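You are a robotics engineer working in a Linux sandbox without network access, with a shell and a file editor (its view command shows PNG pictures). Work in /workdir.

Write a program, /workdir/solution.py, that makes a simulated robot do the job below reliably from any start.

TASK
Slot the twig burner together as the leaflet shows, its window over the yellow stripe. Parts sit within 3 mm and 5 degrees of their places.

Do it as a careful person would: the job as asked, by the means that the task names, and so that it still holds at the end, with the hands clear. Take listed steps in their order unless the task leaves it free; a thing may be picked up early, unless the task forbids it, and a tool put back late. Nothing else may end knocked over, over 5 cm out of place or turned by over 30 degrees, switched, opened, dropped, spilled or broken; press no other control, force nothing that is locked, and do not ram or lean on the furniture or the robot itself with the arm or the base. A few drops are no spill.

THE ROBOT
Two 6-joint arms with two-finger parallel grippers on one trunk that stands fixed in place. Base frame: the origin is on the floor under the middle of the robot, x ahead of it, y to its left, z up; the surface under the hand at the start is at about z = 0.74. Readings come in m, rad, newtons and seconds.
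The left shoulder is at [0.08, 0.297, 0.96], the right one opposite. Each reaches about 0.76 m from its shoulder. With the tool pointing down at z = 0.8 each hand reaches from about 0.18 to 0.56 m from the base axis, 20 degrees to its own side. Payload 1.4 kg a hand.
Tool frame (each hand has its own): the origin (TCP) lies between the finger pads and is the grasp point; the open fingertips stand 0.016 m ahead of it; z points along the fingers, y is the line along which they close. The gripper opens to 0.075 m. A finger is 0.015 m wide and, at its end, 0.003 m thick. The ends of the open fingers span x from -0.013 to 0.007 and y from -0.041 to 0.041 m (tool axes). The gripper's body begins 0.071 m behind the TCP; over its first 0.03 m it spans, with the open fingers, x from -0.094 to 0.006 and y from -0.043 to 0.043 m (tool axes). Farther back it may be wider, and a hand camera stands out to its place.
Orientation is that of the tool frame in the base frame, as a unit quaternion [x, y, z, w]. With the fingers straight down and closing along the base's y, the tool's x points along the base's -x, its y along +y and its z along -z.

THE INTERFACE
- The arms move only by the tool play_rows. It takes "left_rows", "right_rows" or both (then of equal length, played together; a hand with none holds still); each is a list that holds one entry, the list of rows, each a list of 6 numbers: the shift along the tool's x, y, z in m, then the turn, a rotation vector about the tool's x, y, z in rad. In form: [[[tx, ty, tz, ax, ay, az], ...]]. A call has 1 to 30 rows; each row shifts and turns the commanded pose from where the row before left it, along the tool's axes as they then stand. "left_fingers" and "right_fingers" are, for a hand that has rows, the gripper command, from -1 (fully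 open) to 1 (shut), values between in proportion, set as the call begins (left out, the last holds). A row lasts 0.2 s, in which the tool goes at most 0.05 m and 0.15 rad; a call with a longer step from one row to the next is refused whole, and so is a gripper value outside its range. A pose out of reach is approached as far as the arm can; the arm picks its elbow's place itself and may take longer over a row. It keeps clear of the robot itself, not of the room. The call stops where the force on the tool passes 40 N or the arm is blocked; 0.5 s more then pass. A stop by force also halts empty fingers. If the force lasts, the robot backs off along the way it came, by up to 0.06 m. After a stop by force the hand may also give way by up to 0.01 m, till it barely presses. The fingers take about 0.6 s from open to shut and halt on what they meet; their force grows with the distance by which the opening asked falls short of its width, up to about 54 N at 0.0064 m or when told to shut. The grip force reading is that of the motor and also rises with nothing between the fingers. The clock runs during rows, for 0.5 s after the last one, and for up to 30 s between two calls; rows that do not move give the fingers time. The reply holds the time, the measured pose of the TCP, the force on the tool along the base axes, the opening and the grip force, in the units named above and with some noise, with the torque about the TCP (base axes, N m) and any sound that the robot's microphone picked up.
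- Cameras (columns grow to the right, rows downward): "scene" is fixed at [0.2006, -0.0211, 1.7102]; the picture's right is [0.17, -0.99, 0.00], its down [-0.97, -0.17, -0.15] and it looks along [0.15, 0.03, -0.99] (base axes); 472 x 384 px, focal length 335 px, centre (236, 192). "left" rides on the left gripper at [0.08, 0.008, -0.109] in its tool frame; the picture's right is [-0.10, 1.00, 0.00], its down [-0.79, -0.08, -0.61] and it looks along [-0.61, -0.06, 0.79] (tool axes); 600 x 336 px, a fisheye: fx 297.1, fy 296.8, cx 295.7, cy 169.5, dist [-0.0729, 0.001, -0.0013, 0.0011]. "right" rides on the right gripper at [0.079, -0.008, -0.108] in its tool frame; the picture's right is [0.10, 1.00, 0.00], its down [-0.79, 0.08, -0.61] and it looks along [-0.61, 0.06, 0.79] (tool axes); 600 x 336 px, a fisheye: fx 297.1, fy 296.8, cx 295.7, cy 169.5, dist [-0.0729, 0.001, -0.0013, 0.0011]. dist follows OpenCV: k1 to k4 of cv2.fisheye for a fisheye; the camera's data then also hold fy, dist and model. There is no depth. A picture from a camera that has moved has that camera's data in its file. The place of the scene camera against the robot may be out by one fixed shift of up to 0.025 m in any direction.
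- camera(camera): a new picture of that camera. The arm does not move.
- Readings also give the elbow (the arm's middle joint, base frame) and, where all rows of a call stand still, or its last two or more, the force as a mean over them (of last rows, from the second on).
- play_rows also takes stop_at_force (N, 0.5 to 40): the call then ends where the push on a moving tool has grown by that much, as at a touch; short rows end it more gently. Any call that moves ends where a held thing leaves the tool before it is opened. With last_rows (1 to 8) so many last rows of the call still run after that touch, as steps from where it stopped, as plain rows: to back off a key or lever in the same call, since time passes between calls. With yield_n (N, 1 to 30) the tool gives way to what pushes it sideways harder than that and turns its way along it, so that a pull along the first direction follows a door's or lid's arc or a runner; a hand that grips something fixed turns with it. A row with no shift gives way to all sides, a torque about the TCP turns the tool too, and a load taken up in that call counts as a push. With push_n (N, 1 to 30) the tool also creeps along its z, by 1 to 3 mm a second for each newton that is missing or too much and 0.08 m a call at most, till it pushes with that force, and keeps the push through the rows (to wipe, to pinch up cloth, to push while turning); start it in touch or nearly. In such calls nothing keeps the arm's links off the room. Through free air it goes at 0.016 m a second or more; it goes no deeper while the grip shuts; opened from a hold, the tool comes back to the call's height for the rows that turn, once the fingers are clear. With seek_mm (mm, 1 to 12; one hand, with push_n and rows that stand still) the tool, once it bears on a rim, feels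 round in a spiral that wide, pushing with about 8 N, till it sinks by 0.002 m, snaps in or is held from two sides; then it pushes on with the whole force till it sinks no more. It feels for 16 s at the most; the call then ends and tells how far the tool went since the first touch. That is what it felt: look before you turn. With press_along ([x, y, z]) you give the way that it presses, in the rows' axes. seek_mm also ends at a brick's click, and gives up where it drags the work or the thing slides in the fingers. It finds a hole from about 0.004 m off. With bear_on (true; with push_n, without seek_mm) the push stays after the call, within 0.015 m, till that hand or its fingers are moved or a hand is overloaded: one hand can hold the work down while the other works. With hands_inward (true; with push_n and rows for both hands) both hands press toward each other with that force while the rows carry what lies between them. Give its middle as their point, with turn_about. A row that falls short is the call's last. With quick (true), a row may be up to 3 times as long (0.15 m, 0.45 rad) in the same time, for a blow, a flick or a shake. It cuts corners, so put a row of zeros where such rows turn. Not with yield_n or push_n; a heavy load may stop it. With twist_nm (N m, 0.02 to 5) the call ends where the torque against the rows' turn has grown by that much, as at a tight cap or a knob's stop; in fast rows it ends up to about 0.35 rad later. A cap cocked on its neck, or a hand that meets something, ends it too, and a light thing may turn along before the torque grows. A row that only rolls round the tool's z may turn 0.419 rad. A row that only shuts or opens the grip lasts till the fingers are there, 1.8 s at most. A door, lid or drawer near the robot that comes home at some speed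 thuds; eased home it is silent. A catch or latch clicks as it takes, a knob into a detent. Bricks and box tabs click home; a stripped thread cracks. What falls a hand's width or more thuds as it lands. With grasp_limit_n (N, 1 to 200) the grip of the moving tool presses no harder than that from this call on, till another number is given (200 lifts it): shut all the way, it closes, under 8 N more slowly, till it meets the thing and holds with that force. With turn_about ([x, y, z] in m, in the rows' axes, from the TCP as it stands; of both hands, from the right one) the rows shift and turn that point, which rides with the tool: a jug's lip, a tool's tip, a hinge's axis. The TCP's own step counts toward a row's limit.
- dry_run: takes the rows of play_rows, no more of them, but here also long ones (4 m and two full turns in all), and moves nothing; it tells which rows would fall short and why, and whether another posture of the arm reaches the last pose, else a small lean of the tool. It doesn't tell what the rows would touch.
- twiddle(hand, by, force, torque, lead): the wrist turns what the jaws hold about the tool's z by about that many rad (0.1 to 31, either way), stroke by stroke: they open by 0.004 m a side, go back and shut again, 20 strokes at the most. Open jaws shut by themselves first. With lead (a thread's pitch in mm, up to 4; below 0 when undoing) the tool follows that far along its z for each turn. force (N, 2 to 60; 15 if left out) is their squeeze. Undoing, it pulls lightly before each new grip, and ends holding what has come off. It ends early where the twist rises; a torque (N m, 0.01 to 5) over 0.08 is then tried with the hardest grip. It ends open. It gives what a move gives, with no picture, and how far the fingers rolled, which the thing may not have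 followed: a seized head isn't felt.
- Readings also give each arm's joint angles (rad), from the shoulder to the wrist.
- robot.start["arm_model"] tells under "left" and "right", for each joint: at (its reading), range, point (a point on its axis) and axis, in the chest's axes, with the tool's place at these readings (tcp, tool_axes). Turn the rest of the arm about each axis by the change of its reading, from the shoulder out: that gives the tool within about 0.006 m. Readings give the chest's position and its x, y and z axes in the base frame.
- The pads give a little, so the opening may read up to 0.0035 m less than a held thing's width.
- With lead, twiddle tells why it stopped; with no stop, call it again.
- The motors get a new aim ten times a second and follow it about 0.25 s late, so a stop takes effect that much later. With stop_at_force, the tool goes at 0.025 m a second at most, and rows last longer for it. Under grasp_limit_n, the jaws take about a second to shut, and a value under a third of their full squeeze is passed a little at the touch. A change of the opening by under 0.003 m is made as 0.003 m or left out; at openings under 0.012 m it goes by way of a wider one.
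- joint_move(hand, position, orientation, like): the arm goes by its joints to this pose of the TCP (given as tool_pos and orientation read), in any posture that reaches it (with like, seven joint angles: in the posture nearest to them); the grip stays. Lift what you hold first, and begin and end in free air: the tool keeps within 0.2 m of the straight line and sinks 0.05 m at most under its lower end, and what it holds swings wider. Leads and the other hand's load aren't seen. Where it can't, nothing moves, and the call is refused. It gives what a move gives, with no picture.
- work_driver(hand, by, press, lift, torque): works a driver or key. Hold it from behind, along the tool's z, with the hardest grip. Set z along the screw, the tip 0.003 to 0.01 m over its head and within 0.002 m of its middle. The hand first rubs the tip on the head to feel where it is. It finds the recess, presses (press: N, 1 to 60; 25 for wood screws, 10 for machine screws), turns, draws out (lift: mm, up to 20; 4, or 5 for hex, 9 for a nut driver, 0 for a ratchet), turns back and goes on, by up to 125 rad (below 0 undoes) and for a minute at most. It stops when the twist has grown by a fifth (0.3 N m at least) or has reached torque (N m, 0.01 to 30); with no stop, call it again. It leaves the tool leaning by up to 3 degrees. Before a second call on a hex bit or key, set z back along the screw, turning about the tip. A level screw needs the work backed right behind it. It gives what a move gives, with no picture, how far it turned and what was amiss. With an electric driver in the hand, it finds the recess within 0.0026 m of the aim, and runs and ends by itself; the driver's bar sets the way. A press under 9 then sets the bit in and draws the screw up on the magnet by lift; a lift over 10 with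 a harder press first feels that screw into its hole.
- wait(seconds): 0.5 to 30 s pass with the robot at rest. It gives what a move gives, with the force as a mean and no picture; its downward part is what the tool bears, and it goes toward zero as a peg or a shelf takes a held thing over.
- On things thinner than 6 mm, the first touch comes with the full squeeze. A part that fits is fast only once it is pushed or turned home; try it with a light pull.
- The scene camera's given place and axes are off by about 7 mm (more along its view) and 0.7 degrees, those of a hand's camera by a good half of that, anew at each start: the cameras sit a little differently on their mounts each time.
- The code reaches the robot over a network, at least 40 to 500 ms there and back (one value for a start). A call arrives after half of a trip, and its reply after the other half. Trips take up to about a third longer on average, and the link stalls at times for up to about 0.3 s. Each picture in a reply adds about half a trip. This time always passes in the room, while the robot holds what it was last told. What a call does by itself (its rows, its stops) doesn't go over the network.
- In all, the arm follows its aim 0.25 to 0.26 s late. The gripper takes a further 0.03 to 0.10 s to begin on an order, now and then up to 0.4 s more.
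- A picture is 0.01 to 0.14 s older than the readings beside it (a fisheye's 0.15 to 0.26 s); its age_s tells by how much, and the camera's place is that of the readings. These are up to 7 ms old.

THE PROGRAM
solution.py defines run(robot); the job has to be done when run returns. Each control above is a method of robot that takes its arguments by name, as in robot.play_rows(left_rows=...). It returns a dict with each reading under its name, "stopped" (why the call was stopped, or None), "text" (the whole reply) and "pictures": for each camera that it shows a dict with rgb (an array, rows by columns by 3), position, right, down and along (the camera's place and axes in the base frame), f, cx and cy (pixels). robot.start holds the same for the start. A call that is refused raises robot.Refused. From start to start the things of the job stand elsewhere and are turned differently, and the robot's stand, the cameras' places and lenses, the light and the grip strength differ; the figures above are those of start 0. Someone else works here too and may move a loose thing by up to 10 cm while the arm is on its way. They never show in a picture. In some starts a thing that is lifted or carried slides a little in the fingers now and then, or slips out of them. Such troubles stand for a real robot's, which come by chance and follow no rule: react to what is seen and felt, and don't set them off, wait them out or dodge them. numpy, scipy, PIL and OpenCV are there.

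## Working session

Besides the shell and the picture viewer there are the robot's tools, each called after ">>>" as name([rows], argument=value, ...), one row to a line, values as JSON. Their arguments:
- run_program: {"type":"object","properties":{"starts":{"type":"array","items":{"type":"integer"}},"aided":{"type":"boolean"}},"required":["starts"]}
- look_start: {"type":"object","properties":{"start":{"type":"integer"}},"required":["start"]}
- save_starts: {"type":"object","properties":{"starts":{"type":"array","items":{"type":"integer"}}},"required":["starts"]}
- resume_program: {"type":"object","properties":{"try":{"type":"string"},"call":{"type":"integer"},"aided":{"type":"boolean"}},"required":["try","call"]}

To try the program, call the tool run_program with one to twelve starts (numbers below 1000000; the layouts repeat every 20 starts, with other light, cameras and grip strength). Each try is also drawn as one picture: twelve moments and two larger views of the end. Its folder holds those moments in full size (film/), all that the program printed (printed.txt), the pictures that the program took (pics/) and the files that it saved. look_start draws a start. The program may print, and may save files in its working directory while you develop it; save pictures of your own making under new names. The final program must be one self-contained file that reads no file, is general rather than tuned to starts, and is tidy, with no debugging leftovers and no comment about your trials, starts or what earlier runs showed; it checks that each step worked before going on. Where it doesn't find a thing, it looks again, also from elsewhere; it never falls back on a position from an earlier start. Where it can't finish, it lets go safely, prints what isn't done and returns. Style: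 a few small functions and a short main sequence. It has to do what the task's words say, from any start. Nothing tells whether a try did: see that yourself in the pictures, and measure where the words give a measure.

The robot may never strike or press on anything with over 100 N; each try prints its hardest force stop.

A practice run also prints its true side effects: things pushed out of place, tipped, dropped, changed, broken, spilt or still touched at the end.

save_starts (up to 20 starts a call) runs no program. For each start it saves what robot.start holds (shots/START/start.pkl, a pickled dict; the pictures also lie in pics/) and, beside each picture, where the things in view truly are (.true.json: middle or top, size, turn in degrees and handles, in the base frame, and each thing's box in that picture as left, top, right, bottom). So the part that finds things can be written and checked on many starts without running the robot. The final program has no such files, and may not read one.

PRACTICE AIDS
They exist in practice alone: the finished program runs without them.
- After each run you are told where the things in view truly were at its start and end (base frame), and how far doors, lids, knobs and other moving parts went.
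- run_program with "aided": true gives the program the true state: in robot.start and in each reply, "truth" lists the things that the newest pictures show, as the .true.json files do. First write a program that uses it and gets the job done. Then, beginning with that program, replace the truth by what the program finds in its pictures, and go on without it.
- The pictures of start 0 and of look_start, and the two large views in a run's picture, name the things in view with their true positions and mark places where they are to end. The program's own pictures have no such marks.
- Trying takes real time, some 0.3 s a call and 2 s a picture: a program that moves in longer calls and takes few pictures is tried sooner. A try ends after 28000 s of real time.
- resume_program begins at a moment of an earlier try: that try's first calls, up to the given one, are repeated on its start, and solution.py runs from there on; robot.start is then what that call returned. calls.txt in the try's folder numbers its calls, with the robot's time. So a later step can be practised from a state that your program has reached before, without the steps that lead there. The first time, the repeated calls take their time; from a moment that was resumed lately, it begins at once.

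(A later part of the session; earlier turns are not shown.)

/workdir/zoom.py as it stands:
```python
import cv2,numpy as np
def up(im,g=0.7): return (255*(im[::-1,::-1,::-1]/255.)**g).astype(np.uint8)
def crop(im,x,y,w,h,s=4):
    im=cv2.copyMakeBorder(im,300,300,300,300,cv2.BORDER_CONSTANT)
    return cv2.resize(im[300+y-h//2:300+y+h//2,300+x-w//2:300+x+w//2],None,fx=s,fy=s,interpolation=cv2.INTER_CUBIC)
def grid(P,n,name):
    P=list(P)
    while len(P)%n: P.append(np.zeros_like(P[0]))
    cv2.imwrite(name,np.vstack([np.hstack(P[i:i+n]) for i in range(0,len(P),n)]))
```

```bash
cd /workdir && ls runs/051_start180 | head -20; grep -n -E "mark|\*|!|>|guesses|grip|search|bearing" runs/051_start180/log.txt | cut -c1-260 | sed -n 1,140p
```

```text
calls.txt
dev.pkl
film
film.png
log.txt
pics
printed.txt
solution.py
5:  search scene foot plate 0.64 [392.5  85.    0. ]
8:  bearing left foot plate 0.69 0.78 356
11:  bearing right foot plate 0.65 0.75 358
14:  search scene bar comb 0.59 [ 552.5 -142.5   -0. ]
15:  search scene liner comb 0.42 [430.  227.5  -0. ]
16:  search scene flue top 0.57 [ 355. -185.  -85.]
17:  search scene fire grate 0.57 [242.5 -42.5  85. ]
18:  search scene plate comb 0.19 [ 530.  -127.5   -0. ]
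21:  bearing right bar comb 0.47 0.36 205
24:  bearing left liner comb 0.36 0.52 272
27:  bearing right flue top 0.54 0.73 299
30:  bearing right fire grate 0.55 0.71 244
33:  search scene bar comb 0.6 [232.5 215.    5. ]
34:  search scene plate comb 0.52 [445. 270.   0.]
35:  search scene liner comb 0.36 [ 517.5 -125.     0. ]
38:  bearing left bar comb 0.49 0.78 197
41:  bearing left plate comb 0.61 0.71 674
44:  bearing right liner comb 0.5 0.79 263
48:== mark pick fire grate call 37
49:  grip right (0, 15, 0, 11, 1.2, 0.0)
52:  grip right (0, 15, 0, 11, 1.2, 0.0)
57:  > gripped off [-141.7 -124.4   -4. ] [-0.  -0.1 85.7] sd [0.5 0.5 0.3] [0.1 0.1 0.2] F [0.  0.2 2.1] w 0.0538 lag [ 2.4 -0.6  1.6] tcp in part [-1.3 -1.6 25.6] call 48
60:  > lifted off [-143.2 -125.5   24. ] [ 3.   3.  84.5] sd [0.5 0.4 0.5] [0.3 0.2 0.2] F [-0.5 -0.1 -2.6] w 0.0529 lag [-0.7 -4.1 -6.1] tcp in part [-0.4 -1.1 26.9] call 51
63:== mark fit fire grate call 54
75:  > tried off [-0.4 -0.3  0.7] [-0.6  0.2  0.1] sd [0.2 0.1 0.2] [0.2 0.2 0.1] F [-1.6 -1.   3.8] w 0.0524 lag [-4.5 -7.4  8.2] tcp in part [-0.2 -1.2 27.3] call 71
79:  > left off [-0.7 -0.6  0.1] [-0.3  0.1  0.1] sd [0.2 0.2 0.2] [0.3 0.2 0.2] F [-0.1 -1.2  0.1] w 0.0664 lag [ 0.8 -0.8 -4. ] tcp in part [ 0.4 -0.7 70.5] call 76
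80:== mark pick left liner call 77
81:  grip right (0, 25, 0, 0, 0.0, 0.0)
84:  grip right (0, 25, 0, 0, 0.0, 0.0)
89:  > gripped off [ 137.9 -220.4    2. ] [-0.1 -0.  -0.5] sd [1.1 1.2 0.4] [0.2 0.2 0.3] F [-0.7 -0.   0.1] w 0.0126 lag [ 1.1 -0.4  1.1] tcp in part [ -1.2  -0.3 107.9] call 95
92:  > lifted off [ 137.7 -220.6   37. ] [-0.2 -0.5 -0.8] sd [1.7 1.2 1. ] [0.2 0.5 0.3] F [ 0.7  0.5 -3.3] w 0.0126 lag [ -4.8  -1.3 -14.3] tcp in part [ -1.   -0.1 109. ] call 98
95:== mark fit left liner call 101
108:  > tried off [ 1.2 -0.2 -0.3] [ 0.4 -0.1 -0.3] sd [0.5 0.3 0.4] [0.1 0.3 0.2] F [0.  1.7 2.4] w 0.0126 lag [-3.3 -3.3  0.6] tcp in part [  0.6   0.  111. ] call 117
112:  > left off [ 0.9 -0.2 -0.2] [ 0.1 -0.3 -0.3] sd [0.5 0.6 0.3] [0.3 0.3 0.3] F [ 0.1 -1.   0. ] w 0.0258 lag [ 1.6 -0.3  3.2] tcp in part [  2.6   0.7 161.4] call 122
113:== mark pick right liner call 123
114:  grip right (0, 15, 0, 0, 0.0, 0.0)
117:  grip right (0, 15, 0, 0, 0.0, 0.0)
122:  > gripped off [ 136.5 -200.3    2. ] [-0.1 -0.  -0.4] sd [0.9 0.6 0.5] [0.2 0.2 0.2] F [-0.4 -0.1  0.1] w 0.0126 lag [ 1.9 -0.2  3.8] tcp in part [ -1.4   0.1 104.7] call 137
125:  > lifted off [ 135.7 -200.1   35.7] [-0.3  0.3 -0.5] sd [1.4 0.7 0.8] [0.2 0.5 0.2] F [-2.7 -1.1 -3. ] w 0.0126 lag [ -3.1  -1.4 -12.2] tcp in part [ -1.4  -0.  105.1] call 140
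126:  ! 141 play_rows stopped in row 11 (right hand): the held thing left the tool; the commanded pose is now the measured one
127:  * slip right liner [379.2  25.  785.6]
128:== mark slip right liner call 144
131:  guesses [42.6 41.6 40.7] 58 0.42567640905828674 [368.2  44.  744.4  -1.1   0.3   1.9]
134:  guesses [40.1 38.9 31.1 24.7 21.5 19.4] 59 0.4011966011651225 [ 503.7 -157.2  746.2    1.7   -3.6   -0.4]
137:  guesses [85.8 85.8 85.8 85.7 85.6 85.6 85.5 85.5 85.4 85.4] 92 0.8537928230786724 [401.   -9.8 738.3  -0.1   0.2   0.9]
140:  grip left (0, 15, 0, 0, 0.0, 0.0)
143:  grip left (0, 15, 0, 0, 0.0, 0.0)
148:  > gripped off [ 29.9 -51.8  -5.3] [-0.3  0.1  0.3] sd [0.7 0.3 0.6] [0.2 0.2 0.3] F [0.2 0.  0.3] w 0.0126 lag [0.1 0.4 2. ] tcp in part [ -1.8   0.1 105.6] call 174
151:  > lifted off [ 31.4 -51.4  28.5] [-0.2 -0.9  0.4] sd [1.3 0.4 0.9] [0.2 0.5 0.2] F [ 1.2 -1.2 -3.5] w 0.0126 lag [ -2.6   3.7 -11.2] tcp in part [ -1.7   0.1 106. ] call 177
154:== mark fit right liner call 180
166:  > tried off [ 0.3 -0.3 -0.3] [-0.3 -0.   0.1] sd [0.4 0.2 0.4] [0.2 0.3 0.2] F [-0.3 -0.4  5.3] w 0.0126 lag [-3.9  4.6  4.7] tcp in part [ -0.5  -0.  105. ] call 197
170:  > left off [ 0.1 -0.2 -0.2] [-0.4 -0.  -0.1] sd [0.4 0.5 0.3] [0.3 0.3 0.3] F [-0.3  0.4 -1.1] w 0.0258 lag [-0.4  1.4 -3.1] tcp in part [ -1.4   1.2 148.7] call 202
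171:== mark pick right side plate call 203
172:  grip left (0, 15, 0, 0, 0.0, 0.0)
175:  grip left (0, 15, 0, 0, 0.0, 0.0)
180:  > gripped off [ 68.9 284.1   1.2] [-0.  -0.1 -0.8] sd [1.1 0.6 0.4] [0.2 0.2 0.2] F [ 0.2  0.3 -0. ] w 0.0028 lag [1.2 0.6 0.8] tcp in part [ -0.4   0.3 128.4] call 219
183:  > lifted off [ 67.3 284.   45.2] [-0.   0.5 -1. ] sd [2.2 0.7 1. ] [0.3 0.7 0.3] F [ 0.   0.2 -2.6] w 0.0028 lag [ -4.6   0.6 -11. ] tcp in part [ -0.3  -0.  128.2] call 222
186:== mark fit right side plate call 225
199:  > tried off [ 0.4 -0.7 -0. ] [-0.7  0.   0.2] sd [0.4 0.4 0.3] [0.2 0.2 0.2] F [ 0.9 -1.2  2.7] w 0.0025 lag [-5.7  3.   2. ] tcp in part [  0.7  -0.  130.8] call 241
203:  > left off [ 0.3 -0.3  0.1] [-0.4  0.1  0.3] sd [0.4 0.5 0.3] [0.3 0.2 0.2] F [ 0.  -0.9 -1.7] w 0.0157 lag [-0.8  0.6 -4. ] tcp in part [ -0.8   1.7 173.7] call 246
204:== mark pick left side plate call 247
205:  grip left (0, 15, 0, 0, 0.0, 0.0)
208:  grip left (0, 15, 0, 0, 0.0, 0.0)
213:  > gripped off [ 68.1 151.7   1.2] [-0.1 -0.1 -0.7] sd [0.9 0.5 0.4] [0.2 0.2 0.2] F [0.1 0.1 0.8] w 0.0028 lag [-0.3  1.7  1.8] tcp in part [ -1.2  -0.5 129.4] call 261
216:  > lifted off [ 61.4 151.8  41.9] [ 0.1  0.8 -1.1] sd [2.1 0.6 1. ] [0.2 0.6 0.3] F [-1.1  0.3 -3.8] w 0.0025 lag [ -6.3   2.3 -12.2] tcp in part [  0.9  -0.1 131.8] call 264
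219:== mark fit left side plate call 267
223:  ! 272 play_rows stopped in row 3 (left hand): the held thing left the tool; the commanded pose is now the measured one
224:  * slip left side plate [377.8 128.4 769.7]
225:== mark slip left side plate call 275
228:  guesses [43.7 40.3 38.7] 185 0.43653300273194956 [360.3 124.6 750.6   3.2   3.4  -5.2]
231:  guesses [38.3 37.6 37.3 27.9 26.5 21.9] 132 0.3833808508732583 [483.4 279.4 745.4   2.1  -1.1  -1. ]
234:  guesses [69.9 53.4 48.9 48.1 47.4 46.6 46.5 46.  45.7 45.7] 78 0.6991091904222414 [362.2  47.1 731.7   7.4   2.6  -1.1]
237:  grip left (0, 25, 0, 0, 0.0, 0.0)
240:  grip left (0, 25, 0, 0, 0.0, 0.0)
245:  ! 302 play_rows stopped in row 2 (left hand): the force on the tool passed its limit at 44 N (the readings are from after the stop); the commanded pose is now the measured one
246:  > gripped off [ -4.2 -90.3 -16.9] [1.2 0.6 1.8] sd [1.3 1.  0.8] [0.4 0.3 0.3] F [-7.   2.  20.9] w 0.0025 lag [  0.1 -12.6  32.1] tcp in part [ -1.3  -4.  145.7] call 305
249:  > lifted off [ -2.5 -98.9 147.3] [-1.3  0.6  0.6] sd [3.6 1.2 1.3] [0.3 1.2 0.3] F [ 1.5 -1.6 -2. ] w 0.0025 lag [  0.1   2.8 -23.1] tcp in part [ -3.3   0.1 142.4] call 309
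252:== mark fit left side plate call 312
259:  > missed off [ 7.4 -5.1 28.8] [-0.4 -0.4  0. ] sd [1.4 0.5 0.6] [0.2 0.5 0.2] F [ 0.2  1.3 -3.5] w 0.0025 lag [ -8.1   3.5 -22.2] tcp in part [ -6.6  -0.1 131.1] call 325
266:  > missed off [ 6.3 -5.  30.5] [-0.1 -0.6  0.2] sd [1.7 1.  0.9] [0.2 0.5 0.2] F [-2.3  2.2 -3.7] w 0.0025 lag [ -9.    3.1 -21.7] tcp in part [ -6.5  -0.1 130.7] call 337
273:  > missed off [ 5.2 -5.4 29.4] [-0.6 -0.1  0. ] sd [1.4 0.4 0.6] [0.2 0.5 0.2] F [-0.3  0.  -3.1] w 0.0025 lag [ -7.9   2.6 -22.4] tcp in part [ -6.5  -0.1 130.4] call 350
280:  > missed off [ 5.6 -5.3 29.3] [-0.2 -0.1 -0.4] sd [1.4 0.5 0.6] [0.2 0.5 0.2] F [-1.8  2.3 -4.6] w 0.0025 lag [ -8.8   4.9 -22.5] tcp in part [ -6.4  -0.1 130.1] call 362
287:  > missed off [ 5.8 -5.6 29.2] [-0.1  0.  -0. ] sd [1.6 0.9 0.9] [0.2 0.5 0.2] F [-2.   1.8 -2.3] w 0.0025 lag [ -7.9   3.3 -22.5] tcp in part [ -6.2  -0.1 130. ] call 374
288:  * setback the left side plate does not go in
291:== mark fit left side plate call 377
311:  > tried off [ 71.2 155.4   2.1] [ 0.2 -0.3 -1.7] sd [1.1 0.5 0.6] [0.2 0.3 0.2] F [-1.   0.7  0.6] w 0.0025 lag [ -8.7  -0.8 -19.3] tcp in part [ -6.3  -0.1 129.9] call 410
315:  > left off [ 70.7 155.4   2. ] [ 0.3 -0.2 -1.7] sd [1.  0.7 0.6] [0.3 0.3 0.2] F [-0.3  0.2 -0.4] w 0.0154 lag [ -0.4  -0.7 -18.7] tcp in part [ -7.6  -1.1 158.5] call 415
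319:  > inspected off [ 0.9 -0.5 -0.7] [-0.1 -0.1  0.4] sd [0.4 0.7 0.5] [0.4 0.2 0.3] F [ 0.9 -0.2  0.3] w 0.075 lag [ 4.3  0.4 -1.4] tcp in part [ -83.1 -522.2  254.4] call 424
320:  > inspected off [ 0.3  0.5 -0. ] [-1.   0.4 -0.2] sd [0.4 1.1 1. ] [0.7 0.3 0.4] F [ 0.9 -0.2  0.3] w 0.075 lag [ 4.3  0.4 -1.4] tcp in part [ -80.  -455.6  246. ] call 424
321:  > inspected off [ 0. -0.  0.] [-0. -0. -0.] sd [1.3 1.3 1.2] [2.6 0.7 0.6] F [ 0.9 -0.2  0.3] w 0.075 lag [ 4.3  0.4 -1.4] tcp in part [ -79.5 -438.7  253.5] call 424
322:== mark pick right side plate call 424
323:  grip left (0, 15, 0, 0, 0.0, 0.0)
328:  guesses [41.3 37.8 36.4] 186 0.41264318988803506 [370.7  28.6 752.6  -8.1   0.6   1.9]
331:  guesses [42.7 40.6 35.2] 181 0.4272037194808303 [433.5 318.9 748.1   1.9  -5.4  -1.5]
334:  guesses [58.  57.  54.8 52.8 49.4 47.2 46.9 46.6 46.3 45.5] 92 0.5799997331043544 [352.6   3.4 744.   17.6   5.5   1.2]
337:  guesses [84.8 83.4 83.  79.2 79.  75.9 72.2 68.2 65.8 64.3] 56 0.7895070014331227 [359.3   2.1 741.4 -91.1  -1.8  -1.9]
340:  * setback no hand reaches both the right side plate and its place
344:  > inspected off [ 0.9 -0.3 -1. ] [-0.1  0.   0. ] sd [0.4 0.5 0.5] [0.3 0.2 0.3] F [ 1.4 -0.5  0.9] w 0.075 lag [3.4 3.5 0.4] tcp in part [ -82.3 -520.1  256.2] call 447
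345:  > inspected off [ 0.7  0.1 -0.3] [-7.7  0.2  0. ] sd [0.4 0.5 0.4] [0.3 0.2 0.3] F [ 1.4 -0.5  0.9] w 0.075 lag [3.4 3.5 0.4] tcp in part [ -82.8 -477.9  194.1] call 447
346:== mark pick right side plate call 447
347:  * setback no hand reaches both the right side plate and its place
351:  > inspected off [ 0.9  0.  -0.9] [0.1 0.  0.2] sd [0.4 0.9 0.6] [0.5 0.2 0.4] F [ 1.1 -0.6  0.8] w 0.075 lag [1.8 1.6 2. ] tcp in part [ -86.1 -521.7  259.5] call 453
352:  > inspected off [ 1.   0.2 -0.6] [-7.7  0.   0.1] sd [0.5 0.7 0.6] [0.4 0.3 0.3] F [ 1.1 -0.6  0.8] w 0.075 lag [1.8 1.6 2. ] tcp in part [ -85.3 -480.6  195.6] call 453
353:== mark pick right side plate call 453
354:  * setback no hand reaches both the right side plate and its place
```

```bash
cd /workdir && sed -n 217,260p runs/051_start180/log.txt | cut -c1-300; cat show.py | head -40
```

```text
look 78 l | foot plate ok n50 q0.81 d0.5/0.1 | left side plate ok n64 q0.67 d0.6/0.2 
== mark fit left side plate call 267

look 79 r | foot plate ok n139 q0.76 d0.5/0.1 | left side plate ok n143 q0.80 d5.0/1.2 | fire grate ok n45 q0.69 d0.4/0.1 | left liner ok n58 q0.83 d0.5/0.3 | right side plate ok n156 q0.73 d0.7/0.5 
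look 80 l | foot plate ok n50 q0.82 d0.3/0.0 | left side plate ok n65 q0.67 d0.0/0.0 | fire grate ok n130 q0.67 d0.2/0.1 | left liner ok n59 q0.82 d0.3/0.6 | right liner ok n73 q0.82 d0.1/0.2 | right side plate ok n126 q0.73 d0.1/0.0 
  ! 272 play_rows stopped in row 3 (left hand): the held thing left the tool; the commanded pose is now the measured one
  * slip left side plate [377.8 128.4 769.7]
== mark slip left side plate call 275

look 81 l | foot plate ok n141 q0.62 d1.1/0.1 
  guesses [43.7 40.3 38.7] 185 0.43653300273194956 [360.3 124.6 750.6   3.2   3.4  -5.2]

look 82 l | plate comb ok n122 q0.55 d2.8/0.3 
  guesses [38.3 37.6 37.3 27.9 26.5 21.9] 132 0.3833808508732583 [483.4 279.4 745.4   2.1  -1.1  -1. ]

look 83 l | foot plate ok n136 q0.61 d0.1/0.1 
  guesses [69.9 53.4 48.9 48.1 47.4 46.6 46.5 46.  45.7 45.7] 78 0.6991091904222414 [362.2  47.1 731.7   7.4   2.6  -1.1]

look 84 l | foot plate ok n90 q0.51 d1.1/0.1 | left side plate ok n62 q0.72 d17.6/5.1 
  grip left (0, 25, 0, 0, 0.0, 0.0)

look 85 l | foot plate ok n38 q0.67 d0.2/0.0 | left side plate ok n38 q0.63 d4.9/5.1 
  grip left (0, 25, 0, 0, 0.0, 0.0)

look 86 l | foot plate ok n27 q0.81 d0.6/0.1 | left side plate ok n25 q0.72 d2.5/2.0 
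look 87 l | foot plate ok n25 q0.85 d0.6/0.1 | left side plate ok n42 q0.56 d1.3/0.5 
look 88 l | foot plate NO n26 q0.39 d0.0/0.0 | left side plate ok n51 q0.60 d0.8/0.6 
  ! 302 play_rows stopped in row 2 (left hand): the force on the tool passed its limit at 44 N (the readings are from after the stop); the commanded pose is now the measured one
  > gripped off [ -4.2 -90.3 -16.9] [1.2 0.6 1.8] sd [1.3 1.  0.8] [0.4 0.3 0.3] F [-7.   2.  20.9] w 0.0025 lag [  0.1 -12.6  32.1] tcp in part [ -1.3  -4.  145.7] call 305

look 89 l | left side plate ok n70 q0.65 d3.9/0.2 
  > lifted off [ -2.5 -98.9 147.3] [-1.3  0.6  0.6] sd [3.6 1.2 1.3] [0.3 1.2 0.3] F [ 1.5 -1.6 -2. ] w 0.0025 lag [  0.1   2.8 -23.1] tcp in part [ -3.3   0.1 142.4] call 309

look 90 l | foot plate ok n31 q0.52 d0.1/0.0 | left side plate ok n64 q0.56 d0.1/0.0 
== mark fit left side plate call 312

look 91 r | foot plate ok n134 q0.76 d1.5/0.2 | left side plate ok n133 q0.73 d11.7/0.3 SLID0.46 | fire grate ok n52 q0.73 d0.4/0.2 | left liner ok n54 q0.84 d0.7/0.6 | right side plate NO n154 q0.17 d0.0/0.0 
look 92 l | foot plate NO n32 q0.49 d0.0/0.0 | left side plate ok n70 q0.68 d0.4/0.2 | fire grate ok n87 q0.71 d0.3/0.1 | left liner ok n53 q0.81 d0.3/0.5 | right liner NO n62 q0.43 d0.0/0.0 | right side plate NO n113 q0.26 d0.0/0.0 
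     [-3.  -3.  -3.5  5.   4. ] [-6.6 -4.9  3.2]

look 93 l | foot plate ok n33 q0.50 d0.5/0.1 | left side plate ok n68 q0.62 d0.2/0.1 
  > missed off [ 7.4 -5.1 28.8] [-0.4 -0.4  0. ] sd [1.4 0.5 0.6] [0.2 0.5 0.2] F [ 0.2  1.3 -3.5] w 0.0025 lag [ -8.1   3.5 -22.2] tcp in part [ -6.6  -0.1 131.1] call 325

"""show.py TRY looks... : overlays"""
import sys,glob,pickle,cv2,numpy as np
from zoom import grid
d=pickle.load(open(glob.glob(f'/workdir/runs/{sys.argv[1]}*/dev.pkl')[0],'rb')); out=[]
opt=dict(a.split('=') for a in sys.argv[2:] if '=' in a); s=float(opt.get('s',1.5)); raw='raw' in opt
for i in [int(a) for a in sys.argv[2:] if '=' not in a]:
    L=d['looks'][i]; im=(255*(L['data']['rgb'][:,:,::-1]/255.)**float(opt.get('g',.7))).astype(np.uint8); im=cv2.resize(im,None,fx=s,fy=s,interpolation=cv2.INTER_CUBIC); c=None
    for name,r,px,al,sh in L['seen']:
        if opt.get('at','?') in name: c=px.mean(0)
        for p,a,w in zip(px,al,sh):
            if not raw: cv2.line(im,tuple(int(v) for v in ((p-.4*a+.5)*s-.5)*16),tuple(int(v) for v in ((p+.4*a+.5)*s-.5)*16),((0,255,0) if r else (0,255,255)) if w>.4 else (0,0,255),1,cv2.LINE_AA,4)
    if 'at' in opt:
        c=(300,168) if c is None else c; w,h=int(opt.get('w',800)),int(opt.get('h',640)); im=cv2.copyMakeBorder(im,h,h,w,w,0); x,y=int(c[0]*s+w/2),int(c[1]*s+h/2); im=im[y:y+h,x:x+w]
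    im=np.ascontiguousarray(im[::-1,::-1]) if 'dist' in L['data'] else im; cv2.putText(im,str(i),(5,22),0,.7,(255,0,255),2); out.append(im)
grid(out,int(opt.get('n',2)),'/workdir/view/a.png')
```

```bash
cd /workdir && export OMP_NUM_THREADS=1 OPENBLAS_NUM_THREADS=1 && python3 show.py 051_start180 79 81 83 84 85 88 s=1.3
```

```text
(no output)
```

View /workdir/view/a.png

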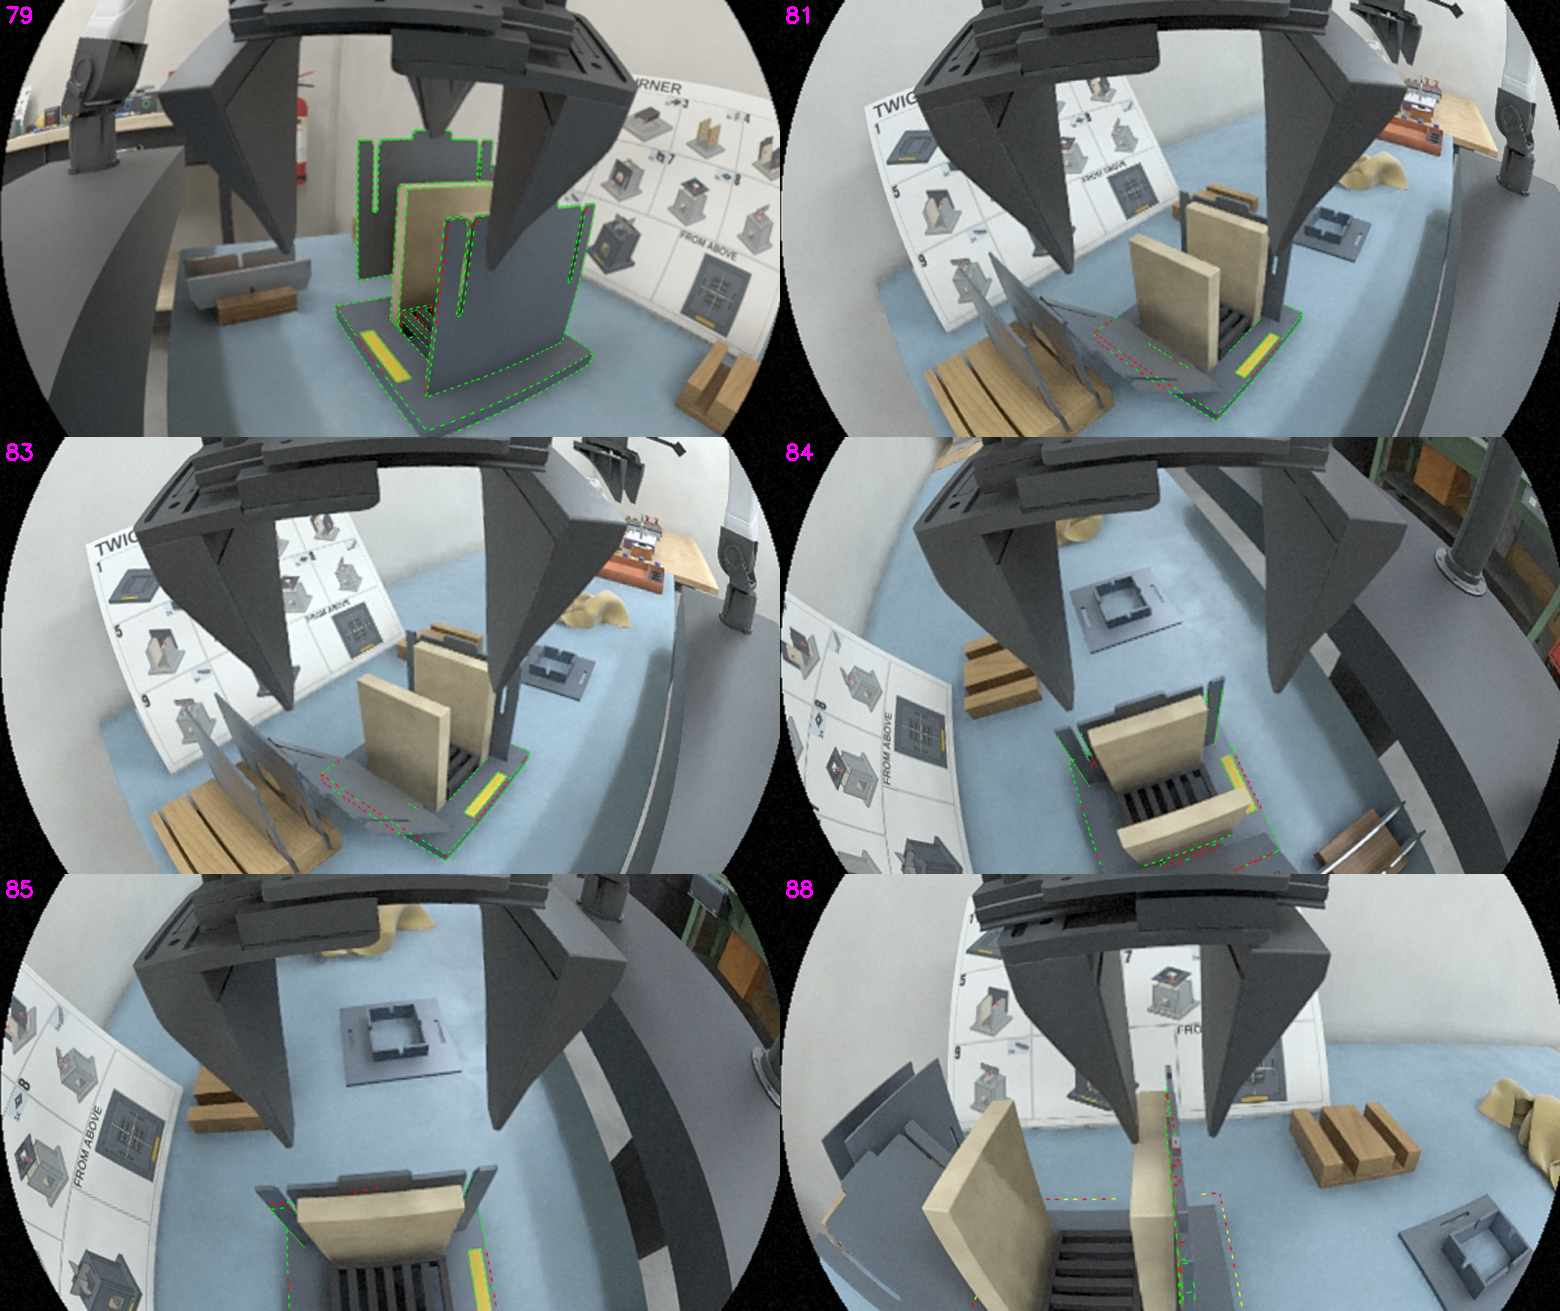

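```bash
cd /workdir && for s in 172 181; do echo == $s; awk '/mark slip fire grate/{f=1} f' runs/051_start$s/log.txt | grep -v '^$' | head -42 | cut -c1-200; done; cat st.py
```

```text
== 172
== mark slip fire grate call 59
look 18 s 
  search scene fire grate 0.57 [277.5 132.5  15. ]
look 19 l 
  bearing left fire grate 0.38 0.46 227
look 20 s 
  search scene fire grate 0.36 [277.5 132.5  15. ]
look 21 l 
  bearing left fire grate 0.38 0.49 225
look 22 l 
  search left fire grate 0.22 [ 482.5 -332.5   45. ]
look 23 r 
  search right fire grate 0.22 [ 492.5 -335.    50. ]
look 24 l 
  search left fire grate 0.23 [ 475.  -317.5   45. ]
look 25 r 
  search right fire grate 0.25 [230. 115.  15.]
look 26 l 
  search left fire grate 0.23 [ 485.  -322.5   40. ]
look 27 r 
  search right fire grate 0.21 [ 500.  -342.5   50. ]
look 28 l 
  search left fire grate 0.24 [ 470. -305.   45.]
look 29 r 
  search right fire grate 0.28 [222.5 115.   10. ]
look 30 l 
  bearing left fire grate 0.34 0.43 233
  * setback the fire grate is not to be found
look 31 l | foot plate ok n243 q0.84 d2.0/0.3 
look 32 r | foot plate ok n270 q0.76 d0.8/0.2 
== mark pick fire grate call 100
  grip right (180, 15, 0, 0, 0.0, 0.0)
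look 33 r | foot plate ok n103 q0.83 d0.5/0.1 | fire grate NO n243 q0.29 d0.0/0.0 
look 34 r | foot plate ok n121 q0.82 d0.9/0.1 | fire grate NO n247 q0.30 d0.0/0.0 
look 35 s 
  search scene fire grate 0.57 [277.5 132.5  15. ]
look 36 l 
  bearing left fire grate 0.37 0.41 225
look 37 s 
  search scene fire grate 0.36 [277.5 132.5  15. ]
look 38 l 
  bearing left fire grate 0.37 0.42 224
== 181
== mark slip fire grate call 51
look 18 s 
  search scene fire grate 0.49 [265. 155.  40.]
look 19 l 
  bearing left fire grate 0.5 0.62 232
| fire grate ok n272 q0.60 d0.3/0.2   grip left (0, -5, 0, 0, 0.0, 0.0)
look 20 l | foot plate ok n242 q0.76 d0.4/0.1 | fire grate ok n266 q0.56 d1.3/3.3 
  grip left (0, -5, 0, 0, 0.0, 0.0)
look 21 l | foot plate ok n202 q0.81 d0.4/0.1 | fire grate NO n281 q0.47 d0.0/0.0 
look 22 l 
  search left fire grate 0.24 [262.5 152.5  40. ]
look 23 r 
  search right fire grate 0.44 [255. 150.  45.]
look 24 l 
  bearing left fire grate 0.47 0.61 216
| fire grate ok n260 q0.61 d0.2/0.0   grip left (180, 15, 0, 11, 0.7, 0.0)
look 25 l | foot plate ok n256 q0.78 d0.9/0.1 | fire grate ok n260 q0.51 d2.1/0.0 
  grip left (180, 15, 0, 11, 0.8, 0.0)
look 26 l | foot plate ok n143 q0.77 d0.3/0.1 | fire grate NO n248 q0.34 d0.0/0.0 
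look 27 s 
  search scene fire grate 0.5 [265. 155.  40.]
look 28 l 
  bearing left fire grate 0.5 0.56 232
| fire grate ok n273 q0.57 d0.1/0.3   grip left (0, 0, 0, 11, 0.6, 0.0)
look 29 l | foot plate ok n257 q0.77 d0.3/0.0 | fire grate ok n261 q0.50 d1.1/2.0 
  grip left (0, 5, 15, 0, 0.5, 0.0)
look 30 l | foot plate ok n220 q0.82 d0.7/0.1 | fire grate NO n281 q0.42 d0.0/0.0 
look 31 l 
  search left fire grate 0.38 [262.5 152.5  40. ]
look 32 l 
  bearing left fire grate 0.51 0.62 232
| fire grate ok n273 q0.60 d0.2/0.1   grip left (0, -15, 0, 0, 0.0, 0.0)
look 33 l | foot plate ok n212 q0.81 d0.6/0.1 | fire grate NO n264 q0.44 d0.0/0.0 
look 34 l | foot plate ok n254 q0.79 d0.8/0.1 | fire grate NO n258 q0.38 d0.0/0.0 
look 35 s 
  search scene fire grate 0.5 [265. 155.  40.]
look 36 l 
  bearing left fire grate 0.49 0.59 232
| fire grate ok n272 q0.57 d0.1/0.1   grip left (0, 0, 0, 11, 0.6, 0.0)
look 37 l | foot plate ok n210 q0.78 d0.5/0.1 | fire grate NO n279 q0.48 d0.0/0.0 
look 38 l | foot plate ok n272 q0.79 d1.6/0.3 | fire grate NO n270 q0.44 d0.0/0.0 
look 39 l 
from dev import *
_t=open('/workdir/devtail.py').read(); exec(_t[_t.index('def restore'):_t.index('def checkpoint')])
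def runof(run): return pickle.load(open(glob.glob(f'/workdir/runs/{run}*/dev.pkl')[0],'rb'))
def bench_at(run,look=-1,mark=None):
    d=runof(run)
    class R: start=d['start']
    b=Bench(R); restore(b,[m for m in d['marks'] if m[0]==mark][-1][2] if mark else d['looks'][look]['state']); return b
```

```bash
cd /workdir && grep -l -E "mark slip (fire grate|flue top)" runs/*/log.txt | while read f; do echo $f $(grep -E "\* slip (fire grate|flue top)" $f | tr '\n' ' '); done; cat t49.py
```

```text
runs/043_start125/log.txt bs.py build.py cal.pkl dev.py devtail.py e1.py e2.py e3.py e4.py e5.py e6.py e7.py e8.py e9.py ed.py exp1.py exp2.py exp3.py exp4.py exp5.py exp6.py exp_motion.py fa footfits.pkl fs.py geo0.py lay.py lay_t.py lg lib0.py names.py pics plot.py rect.py res.py res2.py res3.py res4.py res5.py runs shots show.py sm solution.py src src_026 src_028 src_032 src_034b src_043 src_045 src_047 st.py start0 t1.py t10.py t11.py t12.py t13.py t14.py t15.py t16.py t17.py t18.py t19.py t2.py t20.py t21.py t22.py t23.py t24.py t25.py t26.py t27.py t28.py t29.py t3.py t30.py t31.py t32.py t33.py t34.py t35.py t36.py t37.py t38.py t39.py t4.py t40.py t41.py t42.py t43.py t44.py t45.py t46.py t47.py t48.py t49.py t5.py t50.py t51.py t6.py t7.py t8.py t9.py view zoom.py slip fire grate [265.8 117.9 769.3]
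runs/045_start124/log.txt bs.py build.py cal.pkl dev.py devtail.py e1.py e2.py e3.py e4.py e5.py e6.py e7.py e8.py e9.py ed.py exp1.py exp2.py exp3.py exp4.py exp5.py exp6.py exp_motion.py fa footfits.pkl fs.py geo0.py lay.py lay_t.py lg lib0.py names.py pics plot.py rect.py res.py res2.py res3.py res4.py res5.py runs shots show.py sm solution.py src src_026 src_028 src_032 src_034b src_043 src_045 src_047 st.py start0 t1.py t10.py t11.py t12.py t13.py t14.py t15.py t16.py t17.py t18.py t19.py t2.py t20.py t21.py t22.py t23.py t24.py t25.py t26.py t27.py t28.py t29.py t3.py t30.py t31.py t32.py t33.py t34.py t35.py t36.py t37.py t38.py t39.py t4.py t40.py t41.py t42.py t43.py t44.py t45.py t46.py t47.py t48.py t49.py t5.py t50.py t51.py t6.py t7.py t8.py t9.py view zoom.py slip fire grate [ 396.8 -173.5 919.4] bs.py build.py cal.pkl dev.py devtail.py e1.py e2.py e3.py e4.py e5.py e6.py e7.py e8.py e9.py ed.py exp1.py exp2.py exp3.py exp4.py exp5.py exp6.py exp_motion.py fa footfits.pkl fs.py geo0.py lay.py lay_t.py lg lib0.py names.py pics plot.py rect.py res.py res2.py res3.py res4.py res5.py runs shots show.py sm solution.py src src_026 src_028 src_032 src_034b src_043 src_045 src_047 st.py start0 t1.py t10.py t11.py t12.py t13.py t14.py t15.py t16.py t17.py t18.py t19.py t2.py t20.py t21.py t22.py t23.py t24.py t25.py t26.py t27.py t28.py t29.py t3.py t30.py t31.py t32.py t33.py t34.py t35.py t36.py t37.py t38.py t39.py t4.py t40.py t41.py t42.py t43.py t44.py t45.py t46.py t47.py t48.py t49.py t5.py t50.py t51.py t6.py t7.py t8.py t9.py view zoom.py slip fire grate [371.1 24.3 744.6]
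runs/046_start151/log.txt bs.py build.py cal.pkl dev.py devtail.py e1.py e2.py e3.py e4.py e5.py e6.py e7.py e8.py e9.py ed.py exp1.py exp2.py exp3.py exp4.py exp5.py exp6.py exp_motion.py fa footfits.pkl fs.py geo0.py lay.py lay_t.py lg lib0.py names.py pics plot.py rect.py res.py res2.py res3.py res4.py res5.py runs shots show.py sm solution.py src src_026 src_028 src_032 src_034b src_043 src_045 src_047 st.py start0 t1.py t10.py t11.py t12.py t13.py t14.py t15.py t16.py t17.py t18.py t19.py t2.py t20.py t21.py t22.py t23.py t24.py t25.py t26.py t27.py t28.py t29.py t3.py t30.py t31.py t32.py t33.py t34.py t35.py t36.py t37.py t38.py t39.py t4.py t40.py t41.py t42.py t43.py t44.py t45.py t46.py t47.py t48.py t49.py t5.py t50.py t51.py t6.py t7.py t8.py t9.py view zoom.py slip fire grate [ 485.2 -228.4 764.5]
runs/046_start155/log.txt bs.py build.py cal.pkl dev.py devtail.py e1.py e2.py e3.py e4.py e5.py e6.py e7.py e8.py e9.py ed.py exp1.py exp2.py exp3.py exp4.py exp5.py exp6.py exp_motion.py fa footfits.pkl fs.py geo0.py lay.py lay_t.py lg lib0.py names.py pics plot.py rect.py res.py res2.py res3.py res4.py res5.py runs shots show.py sm solution.py src src_026 src_028 src_032 src_034b src_043 src_045 src_047 st.py start0 t1.py t10.py t11.py t12.py t13.py t14.py t15.py t16.py t17.py t18.py t19.py t2.py t20.py t21.py t22.py t23.py t24.py t25.py t26.py t27.py t28.py t29.py t3.py t30.py t31.py t32.py t33.py t34.py t35.py t36.py t37.py t38.py t39.py t4.py t40.py t41.py t42.py t43.py t44.py t45.py t46.py t47.py t48.py t49.py t5.py t50.py t51.py t6.py t7.py t8.py t9.py view zoom.py slip flue top [ 378.6 -261.6 768.5]
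runs/047_start170/log.txt bs.py build.py cal.pkl dev.py devtail.py e1.py e2.py e3.py e4.py e5.py e6.py e7.py e8.py e9.py ed.py exp1.py exp2.py exp3.py exp4.py exp5.py exp6.py exp_motion.py fa footfits.pkl fs.py geo0.py lay.py lay_t.py lg lib0.py names.py pics plot.py rect.py res.py res2.py res3.py res4.py res5.py runs shots show.py sm solution.py src src_026 src_028 src_032 src_034b src_043 src_045 src_047 st.py start0 t1.py t10.py t11.py t12.py t13.py t14.py t15.py t16.py t17.py t18.py t19.py t2.py t20.py t21.py t22.py t23.py t24.py t25.py t26.py t27.py t28.py t29.py t3.py t30.py t31.py t32.py t33.py t34.py t35.py t36.py t37.py t38.py t39.py t4.py t40.py t41.py t42.py t43.py t44.py t45.py t46.py t47.py t48.py t49.py t5.py t50.py t51.py t6.py t7.py t8.py t9.py view zoom.py slip fire grate [ 620.1 -185.2 857.1]
runs/048_start170/log.txt bs.py build.py cal.pkl dev.py devtail.py e1.py e2.py e3.py e4.py e5.py e6.py e7.py e8.py e9.py ed.py exp1.py exp2.py exp3.py exp4.py exp5.py exp6.py exp_motion.py fa footfits.pkl fs.py geo0.py lay.py lay_t.py lg lib0.py names.py pics plot.py rect.py res.py res2.py res3.py res4.py res5.py runs shots show.py sm solution.py src src_026 src_028 src_032 src_034b src_043 src_045 src_047 st.py start0 t1.py t10.py t11.py t12.py t13.py t14.py t15.py t16.py t17.py t18.py t19.py t2.py t20.py t21.py t22.py t23.py t24.py t25.py t26.py t27.py t28.py t29.py t3.py t30.py t31.py t32.py t33.py t34.py t35.py t36.py t37.py t38.py t39.py t4.py t40.py t41.py t42.py t43.py t44.py t45.py t46.py t47.py t48.py t49.py t5.py t50.py t51.py t6.py t7.py t8.py t9.py view zoom.py slip fire grate [ 622.8 -181.6 857.5]
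runs/050_start170/log.txt bs.py build.py cal.pkl dev.py devtail.py e1.py e2.py e3.py e4.py e5.py e6.py e7.py e8.py e9.py ed.py exp1.py exp2.py exp3.py exp4.py exp5.py exp6.py exp_motion.py fa footfits.pkl fs.py geo0.py lay.py lay_t.py lg lib0.py names.py pics plot.py rect.py res.py res2.py res3.py res4.py res5.py runs shots show.py sm solution.py src src_026 src_028 src_032 src_034b src_043 src_045 src_047 st.py start0 t1.py t10.py t11.py t12.py t13.py t14.py t15.py t16.py t17.py t18.py t19.py t2.py t20.py t21.py t22.py t23.py t24.py t25.py t26.py t27.py t28.py t29.py t3.py t30.py t31.py t32.py t33.py t34.py t35.py t36.py t37.py t38.py t39.py t4.py t40.py t41.py t42.py t43.py t44.py t45.py t46.py t47.py t48.py t49.py t5.py t50.py t51.py t6.py t7.py t8.py t9.py view zoom.py slip fire grate [ 608.7 -169.3 753.8] bs.py build.py cal.pkl dev.py devtail.py e1.py e2.py e3.py e4.py e5.py e6.py e7.py e8.py e9.py ed.py exp1.py exp2.py exp3.py exp4.py exp5.py exp6.py exp_motion.py fa footfits.pkl fs.py geo0.py lay.py lay_t.py lg lib0.py names.py pics plot.py rect.py res.py res2.py res3.py res4.py res5.py runs shots show.py sm solution.py src src_026 src_028 src_032 src_034b src_043 src_045 src_047 st.py start0 t1.py t10.py t11.py t12.py t13.py t14.py t15.py t16.py t17.py t18.py t19.py t2.py t20.py t21.py t22.py t23.py t24.py t25.py t26.py t27.py t28.py t29.py t3.py t30.py t31.py t32.py t33.py t34.py t35.py t36.py t37.py t38.py t39.py t4.py t40.py t41.py t42.py t43.py t44.py t45.py t46.py t47.py t48.py t49.py t5.py t50.py t51.py t6.py t7.py t8.py t9.py view zoom.py slip fire grate [ 609. -173.9 750. ] bs.py build.py cal.pkl dev.py devtail.py e1.py e2.py e3.py e4.py e5.py e6.py e7.py e8.py e9.py ed.py exp1.py exp2.py exp3.py exp4.py exp5.py exp6.py exp_motion.py fa footfits.pkl fs.py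 geo0.py lay.py lay_t.py lg lib0.py names.py pics plot.py rect.py res.py res2.py res3.py res4.py res5.py runs shots show.py sm solution.py src src_026 src_028 src_032 src_034b src_043 src_045 src_047 st.py start0 t1.py t10.py t11.py t12.py t13.py t14.py t15.py t16.py t17.py t18.py t19.py t2.py t20.py t21.py t22.py t23.py t24.py t25.py t26.py t27.py t28.py t29.py t3.py t30.py t31.py t32.py t33.py t34.py t35.py t36.py t37.py t38.py t39.py t4.py t40.py t41.py t42.py t43.py t44.py t45.py t46.py t47.py t48.py t49.py t5.py t50.py t51.py t6.py t7.py t8.py t9.py view zoom.py slip fire grate [474.5 82.4 774.4]
runs/051_start172/log.txt bs.py build.py cal.pkl dev.py devtail.py e1.py e2.py e3.py e4.py e5.py e6.py e7.py e8.py e9.py ed.py exp1.py exp2.py exp3.py exp4.py exp5.py exp6.py exp_motion.py fa footfits.pkl fs.py geo0.py lay.py lay_t.py lg lib0.py names.py pics plot.py rect.py res.py res2.py res3.py res4.py res5.py runs shots show.py sm solution.py src src_026 src_028 src_032 src_034b src_043 src_045 src_047 st.py start0 t1.py t10.py t11.py t12.py t13.py t14.py t15.py t16.py t17.py t18.py t19.py t2.py t20.py t21.py t22.py t23.py t24.py t25.py t26.py t27.py t28.py t29.py t3.py t30.py t31.py t32.py t33.py t34.py t35.py t36.py t37.py t38.py t39.py t4.py t40.py t41.py t42.py t43.py t44.py t45.py t46.py t47.py t48.py t49.py t5.py t50.py t51.py t6.py t7.py t8.py t9.py view zoom.py slip fire grate [282.8 92.6 825.2]
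runs/051_start179/log.txt bs.py build.py cal.pkl dev.py devtail.py e1.py e2.py e3.py e4.py e5.py e6.py e7.py e8.py e9.py ed.py exp1.py exp2.py exp3.py exp4.py exp5.py exp6.py exp_motion.py fa footfits.pkl fs.py geo0.py lay.py lay_t.py lg lib0.py names.py pics plot.py rect.py res.py res2.py res3.py res4.py res5.py runs shots show.py sm solution.py src src_026 src_028 src_032 src_034b src_043 src_045 src_047 st.py start0 t1.py t10.py t11.py t12.py t13.py t14.py t15.py t16.py t17.py t18.py t19.py t2.py t20.py t21.py t22.py t23.py t24.py t25.py t26.py t27.py t28.py t29.py t3.py t30.py t31.py t32.py t33.py t34.py t35.py t36.py t37.py t38.py t39.py t4.py t40.py t41.py t42.py t43.py t44.py t45.py t46.py t47.py t48.py t49.py t5.py t50.py t51.py t6.py t7.py t8.py t9.py view zoom.py slip flue top [ 391.8 -260.3 808.9] bs.py build.py cal.pkl dev.py devtail.py e1.py e2.py e3.py e4.py e5.py e6.py e7.py e8.py e9.py ed.py exp1.py exp2.py exp3.py exp4.py exp5.py exp6.py exp_motion.py fa footfits.pkl fs.py geo0.py lay.py lay_t.py lg lib0.py names.py pics plot.py rect.py res.py res2.py res3.py res4.py res5.py runs shots show.py sm solution.py src src_026 src_028 src_032 src_034b src_043 src_045 src_047 st.py start0 t1.py t10.py t11.py t12.py t13.py t14.py t15.py t16.py t17.py t18.py t19.py t2.py t20.py t21.py t22.py t23.py t24.py t25.py t26.py t27.py t28.py t29.py t3.py t30.py t31.py t32.py t33.py t34.py t35.py t36.py t37.py t38.py t39.py t4.py t40.py t41.py t42.py t43.py t44.py t45.py t46.py t47.py t48.py t49.py t5.py t50.py t51.py t6.py t7.py t8.py t9.py view zoom.py slip flue top [ 423.7 -223.1 831.6]
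runs/051_start181/log.txt bs.py build.py cal.pkl dev.py devtail.py e1.py e2.py e3.py e4.py e5.py e6.py e7.py e8.py e9.py ed.py exp1.py exp2.py exp3.py exp4.py exp5.py exp6.py exp_motion.py fa footfits.pkl fs.py geo0.py lay.py lay_t.py lg lib0.py names.py pics plot.py rect.py res.py res2.py res3.py res4.py res5.py runs shots show.py sm solution.py src src_026 src_028 src_032 src_034b src_043 src_045 src_047 st.py start0 t1.py t10.py t11.py t12.py t13.py t14.py t15.py t16.py t17.py t18.py t19.py t2.py t20.py t21.py t22.py t23.py t24.py t25.py t26.py t27.py t28.py t29.py t3.py t30.py t31.py t32.py t33.py t34.py t35.py t36.py t37.py t38.py t39.py t4.py t40.py t41.py t42.py t43.py t44.py t45.py t46.py t47.py t48.py t49.py t5.py t50.py t51.py t6.py t7.py t8.py t9.py view zoom.py slip fire grate [279.6 144. 807.8]
"""how often a wider search fits a standing thing better"""
from st import *
import dev; dev.say=lambda *a:None
tot=0
for d in sorted(glob.glob(f'runs/{sys.argv[2]}*'))[int(sys.argv[1])::2]:
    run=d.split('/')[1]; D=runof(run)
    class R: start=D['start']
    b=Bench(R)
    for i,L in enumerate(D['looks']):
        if L['side']=='scene' or not L['seen'] or L['call']<D['marks'][0][1]-4: continue
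        pic=None
        for name,r,px,al,met in L['seen']:
            if name not in ('foot plate','liner comb','plate comb','bar comb','fire grate','flue top') or len(met)<=40 or met.mean()>.75: continue
            restore(b,L['state']); arm=[a for a in b.arms if a.side==L['side']][0]; pic=pic or Picture(L['data'])
            body=[o for o in b.bodies if o.name==name][0]
            if body.holder or getattr(body,'berth',None): continue
            if body is not b.foot: b.sight(pic,arm,b.foot)
            m=b.match(pic,arm,body); body.loosen(doubt((10,10,0),(0,0,3))); w=b.match(pic,arm,body); tot+=1
            if w.quality>m.quality+.05: print(run,i,name,f'n{m.count} q{m.quality:.2f} | n{w.count} q{w.quality:.2f} +{w.quality-m.quality:.2f}',np.round(step_of(inverse(m.place)@w.place)/doubt(1,1)),flush=True)
print(tot)
```

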